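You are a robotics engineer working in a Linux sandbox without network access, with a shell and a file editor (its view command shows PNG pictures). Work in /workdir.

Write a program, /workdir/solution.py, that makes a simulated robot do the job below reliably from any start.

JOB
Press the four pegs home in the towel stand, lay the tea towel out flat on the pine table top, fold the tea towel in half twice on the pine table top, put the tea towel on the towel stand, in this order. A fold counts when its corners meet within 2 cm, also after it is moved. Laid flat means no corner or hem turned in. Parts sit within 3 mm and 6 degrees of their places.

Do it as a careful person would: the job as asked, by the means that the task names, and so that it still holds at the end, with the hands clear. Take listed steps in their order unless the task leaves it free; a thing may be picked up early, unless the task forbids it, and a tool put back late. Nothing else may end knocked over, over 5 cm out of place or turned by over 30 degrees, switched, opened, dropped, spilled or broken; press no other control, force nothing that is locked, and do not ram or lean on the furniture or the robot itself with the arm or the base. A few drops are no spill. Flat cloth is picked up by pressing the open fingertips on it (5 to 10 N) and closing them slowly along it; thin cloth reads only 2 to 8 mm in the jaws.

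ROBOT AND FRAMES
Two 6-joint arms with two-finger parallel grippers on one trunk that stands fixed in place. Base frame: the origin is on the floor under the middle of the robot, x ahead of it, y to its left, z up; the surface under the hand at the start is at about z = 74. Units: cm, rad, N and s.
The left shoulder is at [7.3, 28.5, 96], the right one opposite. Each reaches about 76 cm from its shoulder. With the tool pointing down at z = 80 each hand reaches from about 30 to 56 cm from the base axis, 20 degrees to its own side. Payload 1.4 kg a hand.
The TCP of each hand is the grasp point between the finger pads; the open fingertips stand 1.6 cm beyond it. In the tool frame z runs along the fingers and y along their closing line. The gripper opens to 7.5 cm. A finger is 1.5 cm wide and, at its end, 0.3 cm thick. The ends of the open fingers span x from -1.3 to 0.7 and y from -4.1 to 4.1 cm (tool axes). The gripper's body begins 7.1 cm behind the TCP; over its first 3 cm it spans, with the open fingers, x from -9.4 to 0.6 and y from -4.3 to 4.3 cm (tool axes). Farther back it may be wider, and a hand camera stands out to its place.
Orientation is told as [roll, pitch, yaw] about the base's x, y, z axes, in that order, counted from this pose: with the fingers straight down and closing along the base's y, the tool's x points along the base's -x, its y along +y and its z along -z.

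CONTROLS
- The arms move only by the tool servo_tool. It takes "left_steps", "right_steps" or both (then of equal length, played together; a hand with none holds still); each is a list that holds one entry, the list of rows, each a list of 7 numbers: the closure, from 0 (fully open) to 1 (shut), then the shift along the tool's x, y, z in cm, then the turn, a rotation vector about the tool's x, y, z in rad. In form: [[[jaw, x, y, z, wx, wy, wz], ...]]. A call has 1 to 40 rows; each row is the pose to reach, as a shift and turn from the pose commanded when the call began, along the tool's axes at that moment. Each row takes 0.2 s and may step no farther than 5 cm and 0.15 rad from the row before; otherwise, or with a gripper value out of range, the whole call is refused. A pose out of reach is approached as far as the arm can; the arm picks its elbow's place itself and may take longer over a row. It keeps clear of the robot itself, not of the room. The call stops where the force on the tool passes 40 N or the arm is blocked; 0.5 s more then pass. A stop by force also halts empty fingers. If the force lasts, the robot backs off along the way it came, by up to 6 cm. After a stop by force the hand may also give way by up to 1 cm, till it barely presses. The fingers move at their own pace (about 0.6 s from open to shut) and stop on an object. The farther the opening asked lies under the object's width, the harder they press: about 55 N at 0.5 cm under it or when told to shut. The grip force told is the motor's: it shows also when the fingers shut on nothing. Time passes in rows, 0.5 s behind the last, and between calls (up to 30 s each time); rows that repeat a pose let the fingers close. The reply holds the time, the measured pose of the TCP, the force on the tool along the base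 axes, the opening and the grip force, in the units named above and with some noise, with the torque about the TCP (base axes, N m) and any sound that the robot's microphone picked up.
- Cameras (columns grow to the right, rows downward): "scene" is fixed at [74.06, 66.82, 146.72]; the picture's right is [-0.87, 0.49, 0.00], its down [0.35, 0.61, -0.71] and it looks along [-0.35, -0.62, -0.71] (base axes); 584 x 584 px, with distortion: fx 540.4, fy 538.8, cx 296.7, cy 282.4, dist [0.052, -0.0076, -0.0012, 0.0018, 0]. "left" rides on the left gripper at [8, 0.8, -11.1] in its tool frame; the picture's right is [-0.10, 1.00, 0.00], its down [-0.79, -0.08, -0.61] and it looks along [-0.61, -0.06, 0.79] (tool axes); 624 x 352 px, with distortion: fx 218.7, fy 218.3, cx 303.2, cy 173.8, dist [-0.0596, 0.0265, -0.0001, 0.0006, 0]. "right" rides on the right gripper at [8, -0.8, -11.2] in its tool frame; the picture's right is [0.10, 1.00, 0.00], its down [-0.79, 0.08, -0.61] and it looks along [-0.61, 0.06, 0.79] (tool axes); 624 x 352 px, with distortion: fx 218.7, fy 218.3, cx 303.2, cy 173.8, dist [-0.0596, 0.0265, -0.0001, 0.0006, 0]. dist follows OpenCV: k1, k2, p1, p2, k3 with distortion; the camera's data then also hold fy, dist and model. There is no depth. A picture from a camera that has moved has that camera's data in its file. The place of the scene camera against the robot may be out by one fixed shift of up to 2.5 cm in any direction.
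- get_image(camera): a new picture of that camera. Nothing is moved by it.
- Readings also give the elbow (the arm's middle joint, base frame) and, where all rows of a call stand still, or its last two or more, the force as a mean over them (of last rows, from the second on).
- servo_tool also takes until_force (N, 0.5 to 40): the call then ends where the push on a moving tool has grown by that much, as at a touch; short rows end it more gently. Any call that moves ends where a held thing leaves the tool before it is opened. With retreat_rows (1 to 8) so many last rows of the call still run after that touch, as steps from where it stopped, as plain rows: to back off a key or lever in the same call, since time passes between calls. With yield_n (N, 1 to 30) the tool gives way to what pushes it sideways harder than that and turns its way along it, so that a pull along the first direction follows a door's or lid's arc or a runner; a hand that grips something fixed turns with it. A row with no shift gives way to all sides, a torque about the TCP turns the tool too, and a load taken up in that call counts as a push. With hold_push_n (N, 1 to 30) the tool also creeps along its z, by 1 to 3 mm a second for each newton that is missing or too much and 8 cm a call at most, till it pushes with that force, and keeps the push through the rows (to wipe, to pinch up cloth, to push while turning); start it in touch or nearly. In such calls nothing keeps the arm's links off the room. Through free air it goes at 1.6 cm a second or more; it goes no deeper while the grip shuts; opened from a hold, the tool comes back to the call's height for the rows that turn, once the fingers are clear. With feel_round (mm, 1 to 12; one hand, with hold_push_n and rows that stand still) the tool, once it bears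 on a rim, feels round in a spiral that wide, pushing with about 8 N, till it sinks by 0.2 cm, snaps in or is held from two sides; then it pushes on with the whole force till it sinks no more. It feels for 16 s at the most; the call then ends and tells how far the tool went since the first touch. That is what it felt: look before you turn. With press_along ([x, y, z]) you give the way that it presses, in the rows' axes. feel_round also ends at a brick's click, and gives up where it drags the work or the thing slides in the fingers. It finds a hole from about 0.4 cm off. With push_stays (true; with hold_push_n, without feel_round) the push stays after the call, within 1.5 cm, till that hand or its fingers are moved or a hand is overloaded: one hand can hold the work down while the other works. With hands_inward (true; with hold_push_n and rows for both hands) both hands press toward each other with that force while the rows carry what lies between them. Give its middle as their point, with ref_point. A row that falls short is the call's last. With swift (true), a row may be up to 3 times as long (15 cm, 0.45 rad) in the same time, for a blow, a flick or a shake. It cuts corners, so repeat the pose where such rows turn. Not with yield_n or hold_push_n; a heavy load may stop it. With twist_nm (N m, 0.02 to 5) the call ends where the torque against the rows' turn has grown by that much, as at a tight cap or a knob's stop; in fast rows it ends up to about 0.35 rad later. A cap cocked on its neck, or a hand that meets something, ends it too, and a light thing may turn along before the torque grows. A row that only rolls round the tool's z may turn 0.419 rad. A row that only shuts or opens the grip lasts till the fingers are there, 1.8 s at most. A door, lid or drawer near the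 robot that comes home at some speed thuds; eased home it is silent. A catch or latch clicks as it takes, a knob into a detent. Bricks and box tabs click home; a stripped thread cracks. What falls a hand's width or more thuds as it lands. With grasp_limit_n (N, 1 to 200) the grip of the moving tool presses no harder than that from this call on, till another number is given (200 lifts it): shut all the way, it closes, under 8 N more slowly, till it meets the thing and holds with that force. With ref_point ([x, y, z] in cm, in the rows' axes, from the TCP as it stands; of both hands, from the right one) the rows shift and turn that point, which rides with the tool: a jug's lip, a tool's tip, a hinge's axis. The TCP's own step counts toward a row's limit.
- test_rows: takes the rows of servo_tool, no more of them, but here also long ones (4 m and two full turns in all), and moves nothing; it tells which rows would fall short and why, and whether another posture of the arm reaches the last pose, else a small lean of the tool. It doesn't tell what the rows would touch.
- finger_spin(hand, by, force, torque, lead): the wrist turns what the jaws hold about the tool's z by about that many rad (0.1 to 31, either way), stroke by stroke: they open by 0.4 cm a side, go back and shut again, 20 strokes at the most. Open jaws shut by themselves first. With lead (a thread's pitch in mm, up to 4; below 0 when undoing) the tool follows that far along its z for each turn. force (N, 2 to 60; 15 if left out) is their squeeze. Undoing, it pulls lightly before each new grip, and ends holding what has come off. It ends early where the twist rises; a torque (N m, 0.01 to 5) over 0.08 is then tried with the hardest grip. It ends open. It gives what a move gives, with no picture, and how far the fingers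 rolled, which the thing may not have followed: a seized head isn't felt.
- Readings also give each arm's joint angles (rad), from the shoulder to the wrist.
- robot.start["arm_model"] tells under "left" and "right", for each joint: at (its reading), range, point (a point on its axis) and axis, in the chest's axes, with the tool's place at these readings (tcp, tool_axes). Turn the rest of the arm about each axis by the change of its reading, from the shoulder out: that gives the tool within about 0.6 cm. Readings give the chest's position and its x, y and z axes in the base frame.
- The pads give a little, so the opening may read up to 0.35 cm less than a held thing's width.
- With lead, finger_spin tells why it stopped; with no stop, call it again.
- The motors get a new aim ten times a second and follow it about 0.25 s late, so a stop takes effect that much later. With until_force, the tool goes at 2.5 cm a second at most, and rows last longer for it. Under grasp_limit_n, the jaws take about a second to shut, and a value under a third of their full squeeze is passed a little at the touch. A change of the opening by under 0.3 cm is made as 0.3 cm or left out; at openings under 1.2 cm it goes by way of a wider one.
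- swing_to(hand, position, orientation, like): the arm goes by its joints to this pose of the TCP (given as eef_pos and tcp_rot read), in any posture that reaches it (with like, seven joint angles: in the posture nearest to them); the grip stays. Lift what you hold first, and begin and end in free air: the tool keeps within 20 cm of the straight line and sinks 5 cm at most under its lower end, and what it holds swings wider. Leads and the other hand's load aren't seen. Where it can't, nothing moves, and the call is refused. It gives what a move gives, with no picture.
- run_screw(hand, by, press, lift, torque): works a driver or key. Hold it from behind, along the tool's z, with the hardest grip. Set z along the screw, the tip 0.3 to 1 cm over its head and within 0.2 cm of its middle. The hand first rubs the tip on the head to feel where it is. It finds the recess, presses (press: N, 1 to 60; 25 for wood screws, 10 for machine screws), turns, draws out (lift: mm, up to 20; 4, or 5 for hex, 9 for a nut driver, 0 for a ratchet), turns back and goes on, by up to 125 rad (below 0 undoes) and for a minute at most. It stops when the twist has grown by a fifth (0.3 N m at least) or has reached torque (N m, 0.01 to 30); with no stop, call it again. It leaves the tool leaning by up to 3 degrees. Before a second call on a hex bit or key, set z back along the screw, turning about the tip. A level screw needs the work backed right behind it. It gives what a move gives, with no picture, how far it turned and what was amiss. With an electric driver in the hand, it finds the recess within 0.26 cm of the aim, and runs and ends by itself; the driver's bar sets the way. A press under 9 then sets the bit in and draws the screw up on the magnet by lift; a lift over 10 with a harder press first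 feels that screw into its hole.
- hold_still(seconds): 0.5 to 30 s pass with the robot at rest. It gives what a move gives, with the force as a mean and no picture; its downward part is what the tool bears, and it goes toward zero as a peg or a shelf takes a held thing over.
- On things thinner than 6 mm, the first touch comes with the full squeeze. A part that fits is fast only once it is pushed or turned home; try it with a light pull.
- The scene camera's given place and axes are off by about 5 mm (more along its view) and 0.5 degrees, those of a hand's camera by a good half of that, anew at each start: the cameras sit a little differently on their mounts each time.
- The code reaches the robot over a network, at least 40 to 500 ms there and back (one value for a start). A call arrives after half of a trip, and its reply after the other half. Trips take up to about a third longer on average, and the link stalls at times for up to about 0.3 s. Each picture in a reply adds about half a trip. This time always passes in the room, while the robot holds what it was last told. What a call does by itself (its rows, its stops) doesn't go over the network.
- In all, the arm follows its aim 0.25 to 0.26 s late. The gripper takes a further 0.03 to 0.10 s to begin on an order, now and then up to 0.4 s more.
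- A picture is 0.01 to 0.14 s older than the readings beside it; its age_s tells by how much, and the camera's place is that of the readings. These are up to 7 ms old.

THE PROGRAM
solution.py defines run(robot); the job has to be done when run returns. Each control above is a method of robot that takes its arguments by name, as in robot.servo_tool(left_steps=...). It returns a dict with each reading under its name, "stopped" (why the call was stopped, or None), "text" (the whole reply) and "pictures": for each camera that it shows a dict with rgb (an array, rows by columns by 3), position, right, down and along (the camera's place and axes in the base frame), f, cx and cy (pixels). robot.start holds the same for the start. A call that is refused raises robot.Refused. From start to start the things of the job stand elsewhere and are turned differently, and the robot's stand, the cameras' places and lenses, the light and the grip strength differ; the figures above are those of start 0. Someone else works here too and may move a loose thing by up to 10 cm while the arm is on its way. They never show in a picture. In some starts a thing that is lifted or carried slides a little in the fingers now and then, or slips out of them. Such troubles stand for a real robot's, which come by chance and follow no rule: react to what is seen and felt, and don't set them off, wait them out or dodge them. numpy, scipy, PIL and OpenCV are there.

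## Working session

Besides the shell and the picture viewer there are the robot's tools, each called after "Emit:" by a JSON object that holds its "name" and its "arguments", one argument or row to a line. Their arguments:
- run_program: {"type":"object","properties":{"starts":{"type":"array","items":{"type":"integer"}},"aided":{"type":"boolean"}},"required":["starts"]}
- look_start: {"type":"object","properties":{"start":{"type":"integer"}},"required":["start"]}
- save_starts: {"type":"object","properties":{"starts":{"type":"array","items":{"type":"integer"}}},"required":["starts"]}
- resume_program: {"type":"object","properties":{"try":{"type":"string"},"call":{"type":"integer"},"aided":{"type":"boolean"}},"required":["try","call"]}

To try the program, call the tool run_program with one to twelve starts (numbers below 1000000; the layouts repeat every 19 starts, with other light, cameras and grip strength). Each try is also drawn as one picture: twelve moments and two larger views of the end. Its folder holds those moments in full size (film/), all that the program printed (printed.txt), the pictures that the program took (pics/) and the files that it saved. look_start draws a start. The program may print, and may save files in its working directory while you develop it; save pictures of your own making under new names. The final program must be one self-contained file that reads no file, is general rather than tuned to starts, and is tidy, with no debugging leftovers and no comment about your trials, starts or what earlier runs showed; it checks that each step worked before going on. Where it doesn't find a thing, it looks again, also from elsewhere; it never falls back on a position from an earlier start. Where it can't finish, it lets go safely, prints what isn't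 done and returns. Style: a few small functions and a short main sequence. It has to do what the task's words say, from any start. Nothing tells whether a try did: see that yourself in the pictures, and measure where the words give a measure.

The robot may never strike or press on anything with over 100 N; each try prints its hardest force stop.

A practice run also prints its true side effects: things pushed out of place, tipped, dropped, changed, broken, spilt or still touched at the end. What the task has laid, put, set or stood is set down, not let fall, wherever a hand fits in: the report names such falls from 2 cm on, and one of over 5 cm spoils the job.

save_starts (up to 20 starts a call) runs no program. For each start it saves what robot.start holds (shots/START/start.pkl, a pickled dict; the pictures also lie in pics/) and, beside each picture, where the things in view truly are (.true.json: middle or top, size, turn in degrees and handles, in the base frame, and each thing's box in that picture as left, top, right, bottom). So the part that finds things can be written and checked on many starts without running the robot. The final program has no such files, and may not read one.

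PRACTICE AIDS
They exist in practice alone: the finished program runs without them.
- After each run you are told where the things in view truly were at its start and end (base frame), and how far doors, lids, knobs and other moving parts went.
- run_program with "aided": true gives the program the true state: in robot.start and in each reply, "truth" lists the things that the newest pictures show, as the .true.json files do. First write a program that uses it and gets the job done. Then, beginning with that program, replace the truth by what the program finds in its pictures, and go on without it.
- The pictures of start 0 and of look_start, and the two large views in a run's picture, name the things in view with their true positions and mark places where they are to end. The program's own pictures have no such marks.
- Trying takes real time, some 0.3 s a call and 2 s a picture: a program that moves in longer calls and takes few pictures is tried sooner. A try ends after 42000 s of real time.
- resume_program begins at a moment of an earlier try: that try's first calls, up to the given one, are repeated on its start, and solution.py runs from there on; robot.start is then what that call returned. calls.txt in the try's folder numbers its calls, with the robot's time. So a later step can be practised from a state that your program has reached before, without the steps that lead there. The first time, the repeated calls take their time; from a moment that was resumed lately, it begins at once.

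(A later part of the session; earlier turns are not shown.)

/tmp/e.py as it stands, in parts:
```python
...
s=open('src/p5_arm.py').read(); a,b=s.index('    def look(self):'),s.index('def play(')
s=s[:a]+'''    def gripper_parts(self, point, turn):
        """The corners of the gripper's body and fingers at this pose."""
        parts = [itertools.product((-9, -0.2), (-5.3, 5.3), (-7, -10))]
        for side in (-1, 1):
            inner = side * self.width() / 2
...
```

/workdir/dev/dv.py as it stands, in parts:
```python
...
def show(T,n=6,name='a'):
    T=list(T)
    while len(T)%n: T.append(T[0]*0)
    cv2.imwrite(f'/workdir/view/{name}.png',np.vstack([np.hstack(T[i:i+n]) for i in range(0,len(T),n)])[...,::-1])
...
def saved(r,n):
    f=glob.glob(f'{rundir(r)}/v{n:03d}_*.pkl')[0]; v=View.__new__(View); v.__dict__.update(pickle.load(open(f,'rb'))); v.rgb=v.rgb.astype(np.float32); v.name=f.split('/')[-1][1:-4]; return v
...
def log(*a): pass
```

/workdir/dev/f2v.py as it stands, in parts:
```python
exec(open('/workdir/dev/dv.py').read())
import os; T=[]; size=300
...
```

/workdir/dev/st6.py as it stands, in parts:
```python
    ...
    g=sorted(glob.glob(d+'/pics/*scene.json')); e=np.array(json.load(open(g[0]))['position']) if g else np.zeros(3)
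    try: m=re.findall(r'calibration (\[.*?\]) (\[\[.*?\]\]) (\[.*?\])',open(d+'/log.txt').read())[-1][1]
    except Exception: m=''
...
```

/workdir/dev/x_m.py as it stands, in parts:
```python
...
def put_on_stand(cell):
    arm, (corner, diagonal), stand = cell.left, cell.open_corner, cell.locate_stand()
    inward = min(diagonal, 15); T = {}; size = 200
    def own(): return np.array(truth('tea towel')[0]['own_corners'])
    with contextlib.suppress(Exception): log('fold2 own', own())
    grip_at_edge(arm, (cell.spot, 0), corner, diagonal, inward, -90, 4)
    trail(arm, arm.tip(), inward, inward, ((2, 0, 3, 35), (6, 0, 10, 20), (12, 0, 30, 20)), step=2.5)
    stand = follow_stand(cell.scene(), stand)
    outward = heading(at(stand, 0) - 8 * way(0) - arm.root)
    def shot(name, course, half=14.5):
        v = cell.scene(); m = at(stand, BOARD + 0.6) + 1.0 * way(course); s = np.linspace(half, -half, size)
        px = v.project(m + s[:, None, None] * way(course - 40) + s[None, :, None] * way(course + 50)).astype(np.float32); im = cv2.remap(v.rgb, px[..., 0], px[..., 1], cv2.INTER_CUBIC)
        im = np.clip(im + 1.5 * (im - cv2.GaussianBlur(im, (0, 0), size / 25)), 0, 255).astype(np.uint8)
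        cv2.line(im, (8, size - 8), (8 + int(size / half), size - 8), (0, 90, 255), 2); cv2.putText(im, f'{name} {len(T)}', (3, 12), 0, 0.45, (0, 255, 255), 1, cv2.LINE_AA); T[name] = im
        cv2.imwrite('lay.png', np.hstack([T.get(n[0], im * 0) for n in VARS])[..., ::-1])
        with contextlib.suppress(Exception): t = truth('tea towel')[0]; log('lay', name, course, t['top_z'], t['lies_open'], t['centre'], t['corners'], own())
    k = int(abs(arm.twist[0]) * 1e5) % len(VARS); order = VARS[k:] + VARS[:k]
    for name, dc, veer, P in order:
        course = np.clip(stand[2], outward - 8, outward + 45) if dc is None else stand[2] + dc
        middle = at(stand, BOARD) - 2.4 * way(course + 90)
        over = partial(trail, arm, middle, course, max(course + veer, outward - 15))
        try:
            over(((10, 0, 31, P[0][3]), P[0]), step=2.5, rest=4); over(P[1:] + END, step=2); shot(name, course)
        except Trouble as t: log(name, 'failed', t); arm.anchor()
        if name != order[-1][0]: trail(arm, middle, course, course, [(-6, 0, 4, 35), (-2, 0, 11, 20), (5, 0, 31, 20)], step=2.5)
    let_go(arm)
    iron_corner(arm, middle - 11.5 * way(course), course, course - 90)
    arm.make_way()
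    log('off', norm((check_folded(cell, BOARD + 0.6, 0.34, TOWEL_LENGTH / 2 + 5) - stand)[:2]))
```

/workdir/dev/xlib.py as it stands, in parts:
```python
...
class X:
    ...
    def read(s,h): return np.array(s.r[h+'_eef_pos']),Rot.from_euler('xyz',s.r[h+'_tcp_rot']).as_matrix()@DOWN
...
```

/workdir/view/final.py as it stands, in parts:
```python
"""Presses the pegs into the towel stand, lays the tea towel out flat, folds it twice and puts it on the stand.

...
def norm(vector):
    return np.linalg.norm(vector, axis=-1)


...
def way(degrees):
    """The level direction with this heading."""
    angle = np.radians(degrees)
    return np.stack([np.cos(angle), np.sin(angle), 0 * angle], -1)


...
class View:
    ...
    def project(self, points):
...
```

View /workdir/view/a.png

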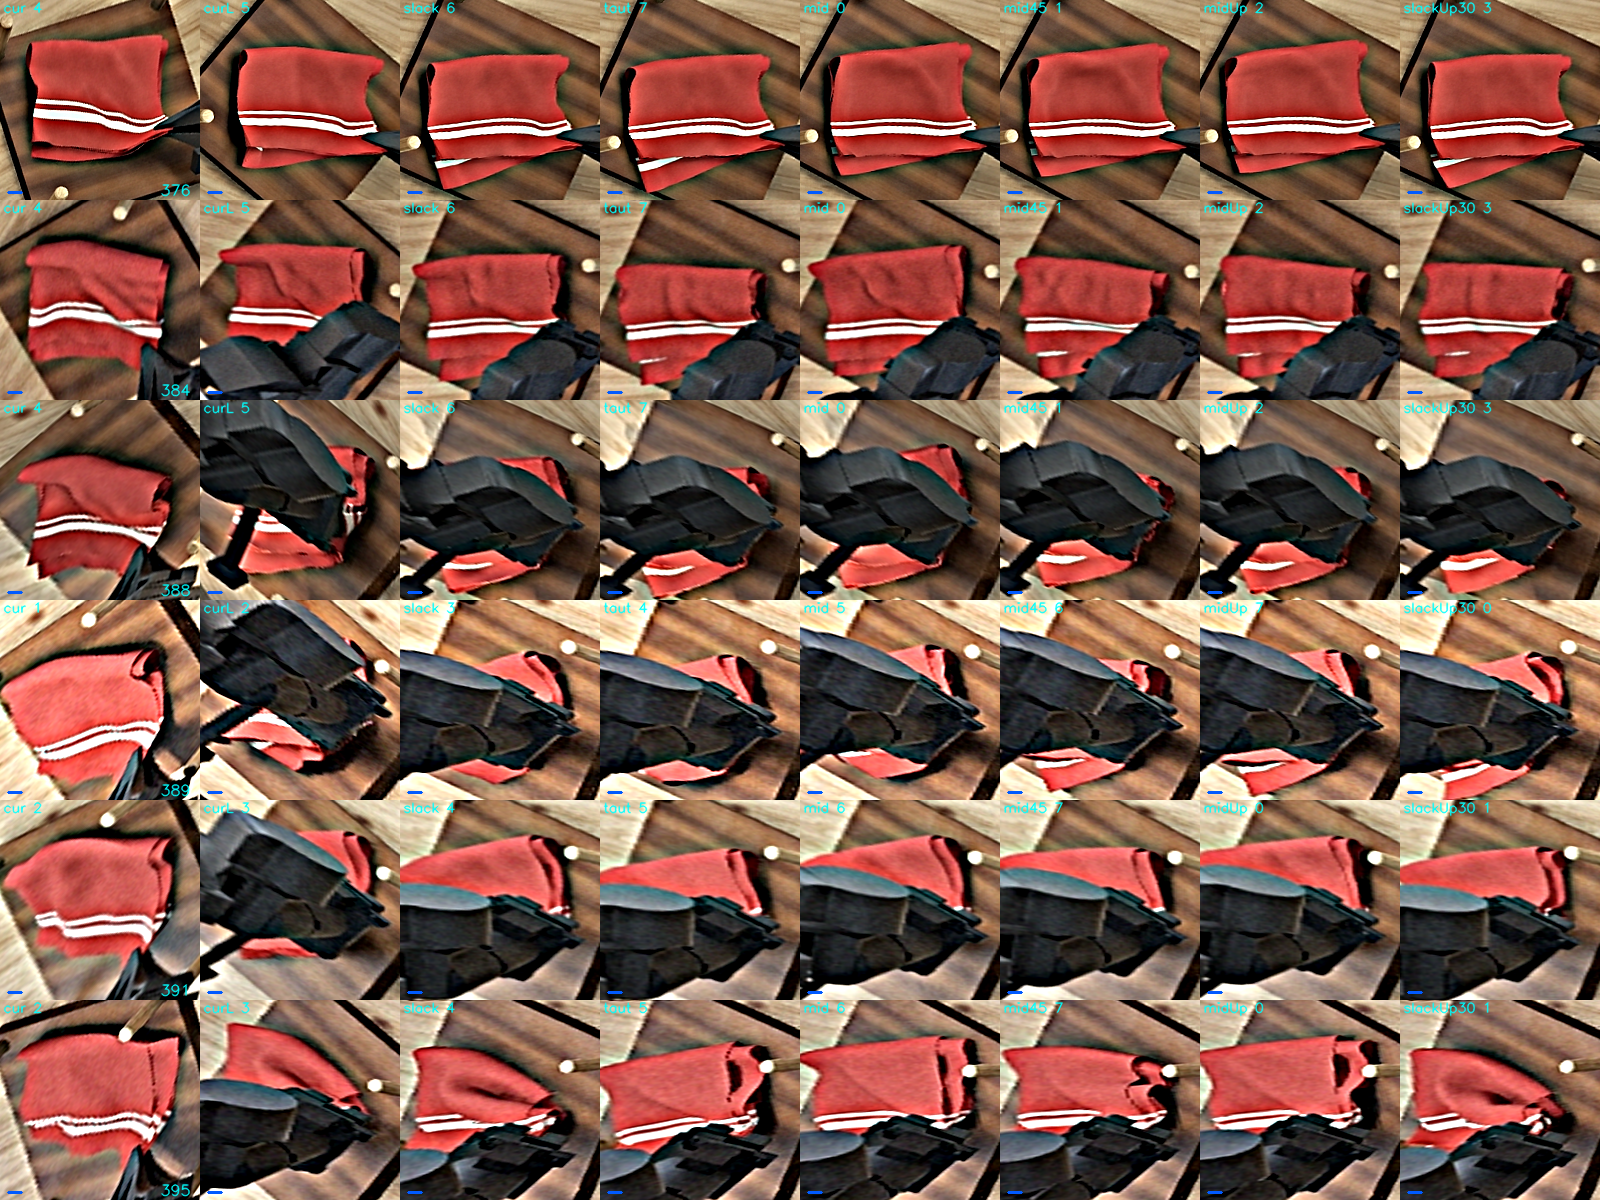

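View /workdir/view/b.png

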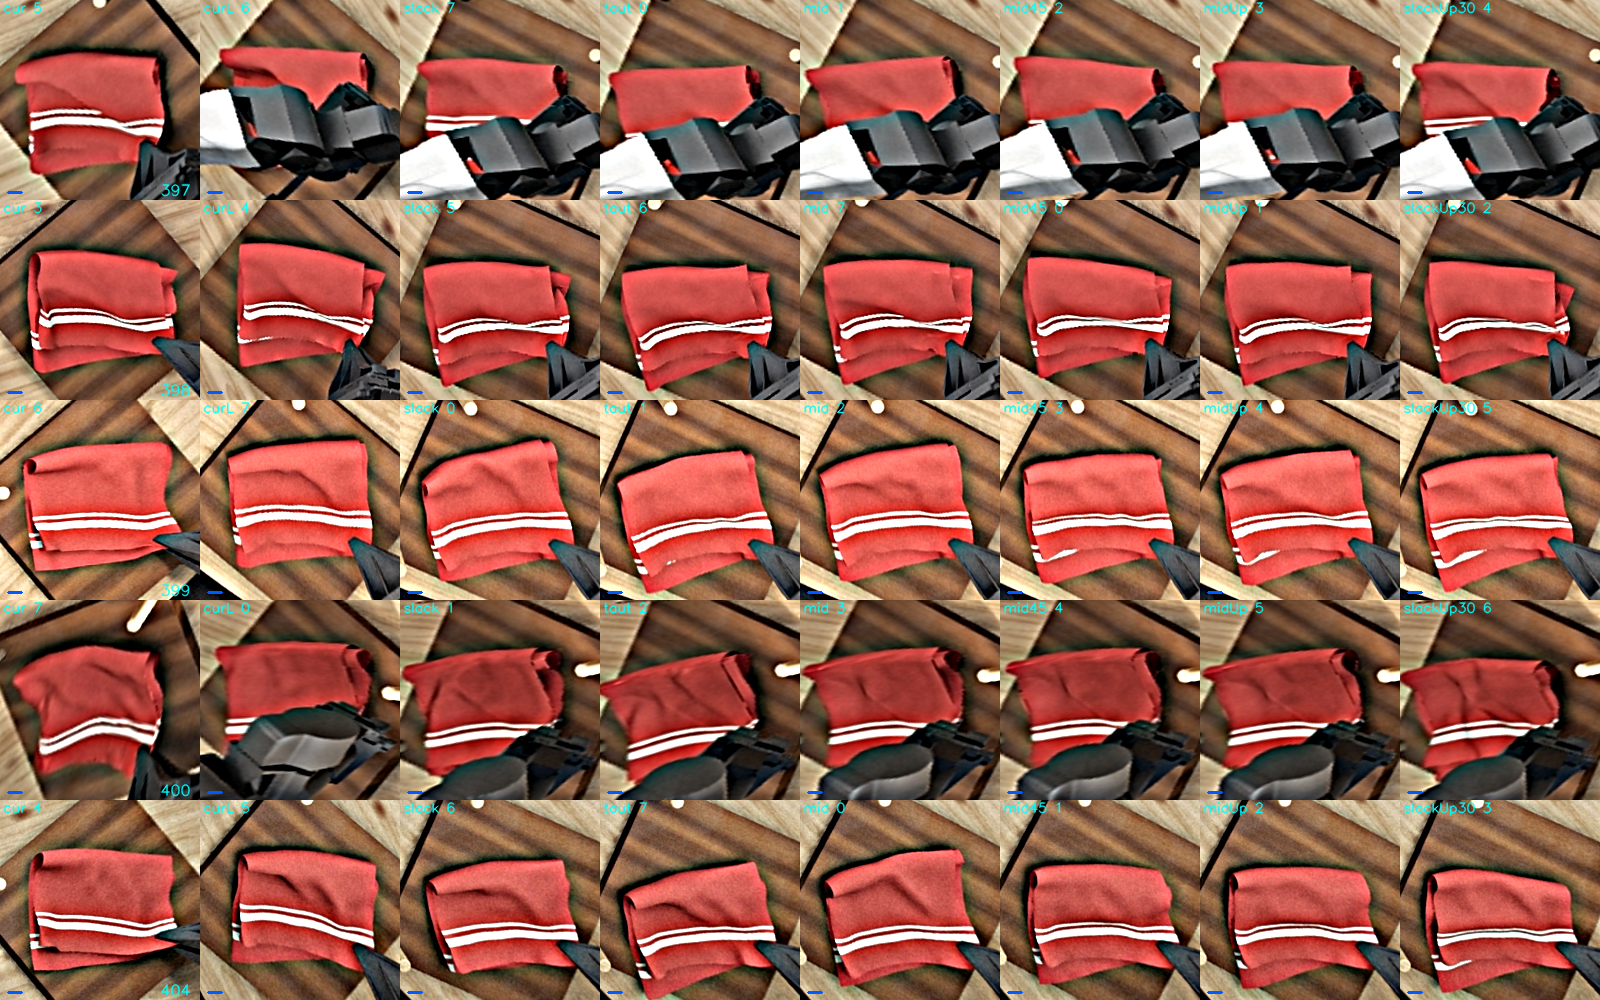

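```bash
cd /workdir; tail -22 runs/187_start390/log.txt | cut -c1-220; ls runs/187_start390/v*.pkl | tail -14 | sed 's/.*\///' | tr '\n' ' '; python3 - <<'EOF'
exec(open('/workdir/dev/dv.py').read())
T=[]
for f in sorted(glob.glob('/workdir/runs/187_start390/v*.pkl'))[-12:]:
    v=saved('187_start390',int(f.split('/')[-1][1:4])); size=330; c=np.array([40.,4,74.3]); s=np.linspace(16,-16,size)
    g=c+s[:,None,None]*way(0)+s[None,:,None]*way(90); px=v.project(g).astype(np.float32); im=cv2.remap(v.rgb,px[...,0],px[...,1],cv2.INTER_CUBIC).clip(0,255).astype(np.uint8)
    cv2.putText(im,v.name,(3,13),0,0.5,(0,90,255),1,cv2.LINE_AA); T.append(im)
    st=[t for t in v.truth if t['name']=='towel stand' and 'centre' in t]; print(v.name,v.clock,st and st[0]['centre'])
show(T,4)
for d in sorted(glob.glob('/workdir/runs/187_start*')):
    L=open(d+'/log.txt').read().splitlines(); o=[]
    for l in L:
        if 'fold2 own' in l or ' lay ' in l: c=np.array(eval(l[l.rindex('[['):])); o.append(round(float(norm(c[:,None]-c).max()),1))
        if 'fold2 own' in l: q=c@np.array([way(-14),way(76)]).T; e=np.r_[q[0]-q[3],q[1]-q[2],(q[0]+q[3]-q[1]-q[2])/2]
    print(d[-3:],o,e if o else '')
EOF
```

```text
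 217.4 c164 p42 DONE [true [66.3, 21.0, 78.3] tilt 0 inhand [1.6, -0.1, 6.9] tohole [0.15, 0.0]]
 231.5 c178 p47 peg seen 0.25 0.12 5 [true [37.6, -35.2, 77.4] tilt 0 inhand [-0.2, 0.5, 5.1] tohole ]
 254.6 c194 p50 peg seen 1.04 -0.52 10 [true [40.0, -4.0, 77.0] tilt 0 inhand [1.3, 0.3, 4.8] tohole ]
 260.0 c199 p51 held [-0.24, -0.13, 4.38] 10 [true [39.8, -3.8, 80.2] tilt 1 inhand [0.1, 0.3, 1.2] tohole ]
 269.7 c208 p54    fit [0.08, -0.07, -0.6, 0.05, 0.63] 2.81
 269.7 c208 p54 peck [-0.39, 0.26, 0.0] foot [0.58, -0.23, -0.35] hole [0.19, 0.03, -0.35] land [-0.22, 0.11, -0.35] 1.67 [true [43.1, 14.2, 78.7] tilt 0 inhand [-0.1, 0.3, 0.9] tohole [-0.3, 0.15]]
 274.0 c211 p55    fit [0.27, -0.07, -0.09, 0.01, 1.18] 1.97
 274.0 c211 p55 peck [0.04, -0.02, 0.0] foot [0.19, 0.01, -0.55] hole [0.24, -0.01, -0.55] land [-0.2, 0.1, -0.54] 1.63 [true [42.7, 14.4, 78.5] tilt 0 inhand [-0.1, 0.2, 0.9] tohole [0.1, -0.05]]
 277.1 c213 p55 press 13 -0.7
 278.7 c214 p55   !! servo_tool snap None
 280.1 c215 p55 press 22 -1.16
 283.0 c217 p55 DONE [true [42.7, 14.4, 78.5] tilt 0 inhand [0.6, -0.3, 6.6] tohole [0.1, -0.05]]
 299.7 c229 p59 room [29.85, -8.27, 74.0] [48.0, -45.36, 74.0]
 347.0 c262 p65 edge grip right 2.09 54.71 60
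 392.5 c294 p67 edge grip left 2.1 -33.67 0
 463.5 c341 p73 edge grip right 1.92 60.9 60
 510.8 c376 p75 edge grip left 1.9 -24.56 0
 540.5 c396 p77 landed True True [-1.65, -1.58, 0.0] 2.69
 556.4 c408 p79 lag right [2.13, -1.6, 0.0]
 556.4 c408 p79 lag left [-1.29, 1.54, 0.0]
 592.3 c425 p80 folded 0.47 [18.64, 33.27, 19.42, 33.04]
 608.8 c437 p82 edge grip right 2.25 20.8 0
v074_left.pkl v075_left.pkl v076_left.pkl v077_right.pkl v078_left.pkl v079_right.pkl v080_scene.pkl v081_right.pkl v082_right.pkl v083_right.pkl v084_left.pkl v085_left.pkl v086_left.pkl v087_left.pkl 076_left 539.3 [51.1, 29.5, 74.8]
077_right 540.5 [51.1, 29.5, 74.8]
078_left 545.4 [51.1, 29.5, 74.8]
079_right 546.6 [51.1, 29.5, 74.8]
080_scene 592.3 [51.1, 29.5, 74.8]
081_right 597.3 [51.1, 29.5, 74.8]
082_right 608.8 [51.1, 29.5, 74.8]
083_right 621.8 [51.1, 29.5, 74.8]
084_left 626.5 [51.1, 29.5, 74.8]
085_left 636.0 [51.0, 29.3, 74.8]
086_left 646.1 [50.7, 29.2, 74.8]
087_left 655.0 [50.4, 29.1, 74.8]
376 [1.3, 1.6, 1.6, 1.6, 1.6, 1.5, 1.6, 1.6, 1.6] [ 0.19 -0.36  0.07  0.12 -0.55  0.95]
384 [1.4, 1.5, 1.5, 1.5, 1.5, 1.6, 1.5, 1.5, 1.5] [ 0.7  -1.16  0.02 -0.1   0.22 -0.05]
388 [1.3, 2.9, 2.8, 2.8, 2.7, 2.7, 2.7, 2.7, 2.7] [-0.12  0.07  0.73 -0.85  0.45 -0.56]
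389 [1.2, 1.2, 1.2, 1.3, 1.2, 1.3, 1.2, 1.3, 1.3] [-0.22  0.05  0.63 -0.46  0.57 -0.42]
390 [] 
391 [1.5, 2.2, 2.2, 2.2, 2.2, 2.1, 2.2, 2.1, 2.1] [-0.92  0.39  1.07 -0.97 -0.32  0.02]
395 [2.1, 1.9, 1.8, 1.9, 1.9, 1.8, 1.9, 1.9, 1.8] [-0.02  0.92  0.87  1.87 -0.86  0.35]
397 [1.8, 2.0, 1.9, 1.9, 1.9, 1.9, 1.9, 1.8, 1.9] [-0.07 -1.36  0.58 -1.09  0.18 -0.52]
398 [1.7, 2.2, 2.2, 2.1, 2.2, 2.1, 2.2, 2.2, 2.2] [ 0.17  0.15  0.75  1.53  0.12 -0.69]
399 [1.2, 0.9, 0.9, 1.0, 1.0, 1.0, 1.0, 1.1, 0.9] [-0.12 -0.34  0.41 -0.41  0.9  -0.09]
400 [1.0, 3.2, 3.3, 3.2, 3.3, 3.2, 3.2, 3.1, 3.1] [-0.02  0.51  0.22 -0.46  0.29 -0.34]
404 [0.8, 1.3, 1.4, 1.4, 1.4, 1.2, 1.4, 1.4, 1.3] [-0.12 -0.75  0.19 -0.36 -0.13  0.12]
```

View /workdir/view/a.png

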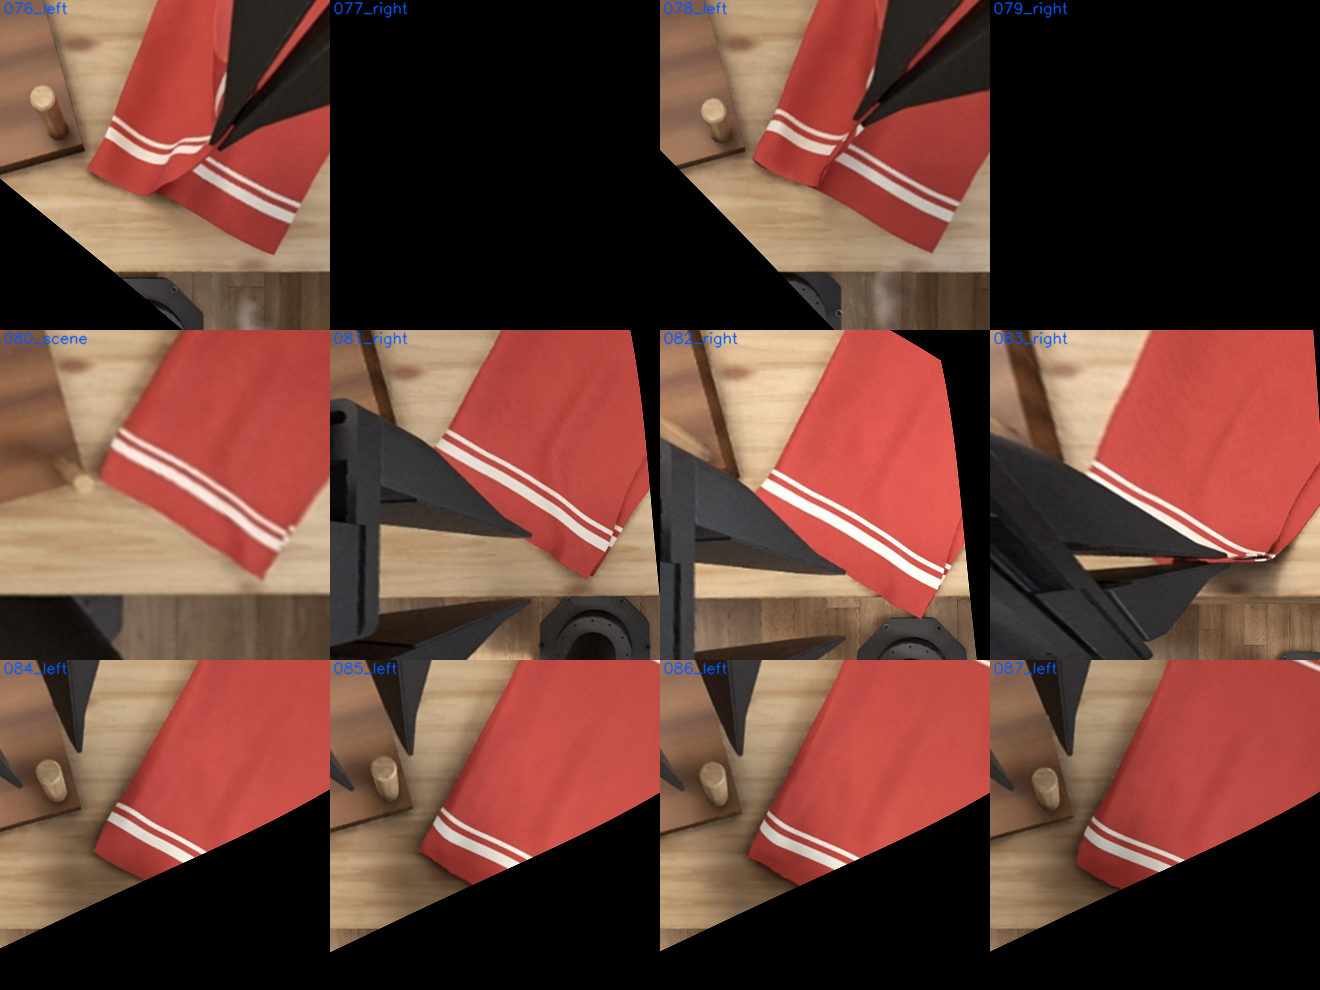

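```bash
cd /workdir; cmp solution.py view/final_184.py && echo same; ls src; wc -l solution.py; grep -n "^def \|^class " src/p8_towel.py
```

```text
same
p1_base.py
p2_view.py
p3_find.py
p4_cloth.py
p5_arm.py
p6_cell.py
p7_pegs.py
p8_towel.py
p9_main.py
1601 solution.py
5:def holds_cloth(arm):
9:def check_held(*arms):
14:def sight_corner(arm, guess, inward, facing):
25:def look_again(arm, corner, inward, spread=4.0):
31:def pinch_pose(arm, edge, inward, facing, inset, gap=0.8):
42:def close_slowly(arm, pose):
46:def press_down(arm, point, turn, jaw):
54:def pinch(arm, point, turn, jaw):
62:def pinch_corner(arm, guess, inward, facing):
71:def press_on(arm, place, turn, jaw):
80:def draw(vectors, escort=None):
91:def lift_off(arm):
95:def slide(arm, start, vector, facing, jaw):
101:def iron(arm, places, facing, jaw):
108:def iron_corner(arm, corner, inward, facing):
113:def scoop(arm, lip, overhang, inward, side):
138:def jut_out(arm, edge, corner, diagonal, facing, wanted, single):
154:def back_out(arm, inward):
161:def lay_back(arm, tip):
169:def grip_at_edge(arm, edge, corner, diagonal, inward, side, layers):
195:def eased(arm):
203:def let_go(*arms):
216:def lay_onto(cell, tips, course, path, corner=None):
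248:def locate_towel(cell, z=TABLE):
265:def check_folded(cell, z, share, longest):
279:def lies_flat(corners, area, slack):
285:def shake_out(cell):
313:def take_near_corners(cell):
336:def lay_flat(cell):
352:def survey(cell, find, facing, places):
362:def find_room(cell):
378:def hem_held(cell, middle, course, ahead, height, forward, askew=0):
387:def lift_towel(cell):
395:def flat_corner(arm, guess, inward, slack):
401:def trail_lower_half(cell, slack):
423:def roll_crease(cell, near, far):
435:def begin_first_fold(cell):
451:def fold_once(cell):
472:def ends_held(cell, span, aim, ahead, height, skew=0):
481:def trail_over_edge(cell, span):
503:def fold_again(cell):
523:def trail(arm, middle, course, hanging, places, **options):
535:def put_on_stand(cell):
```

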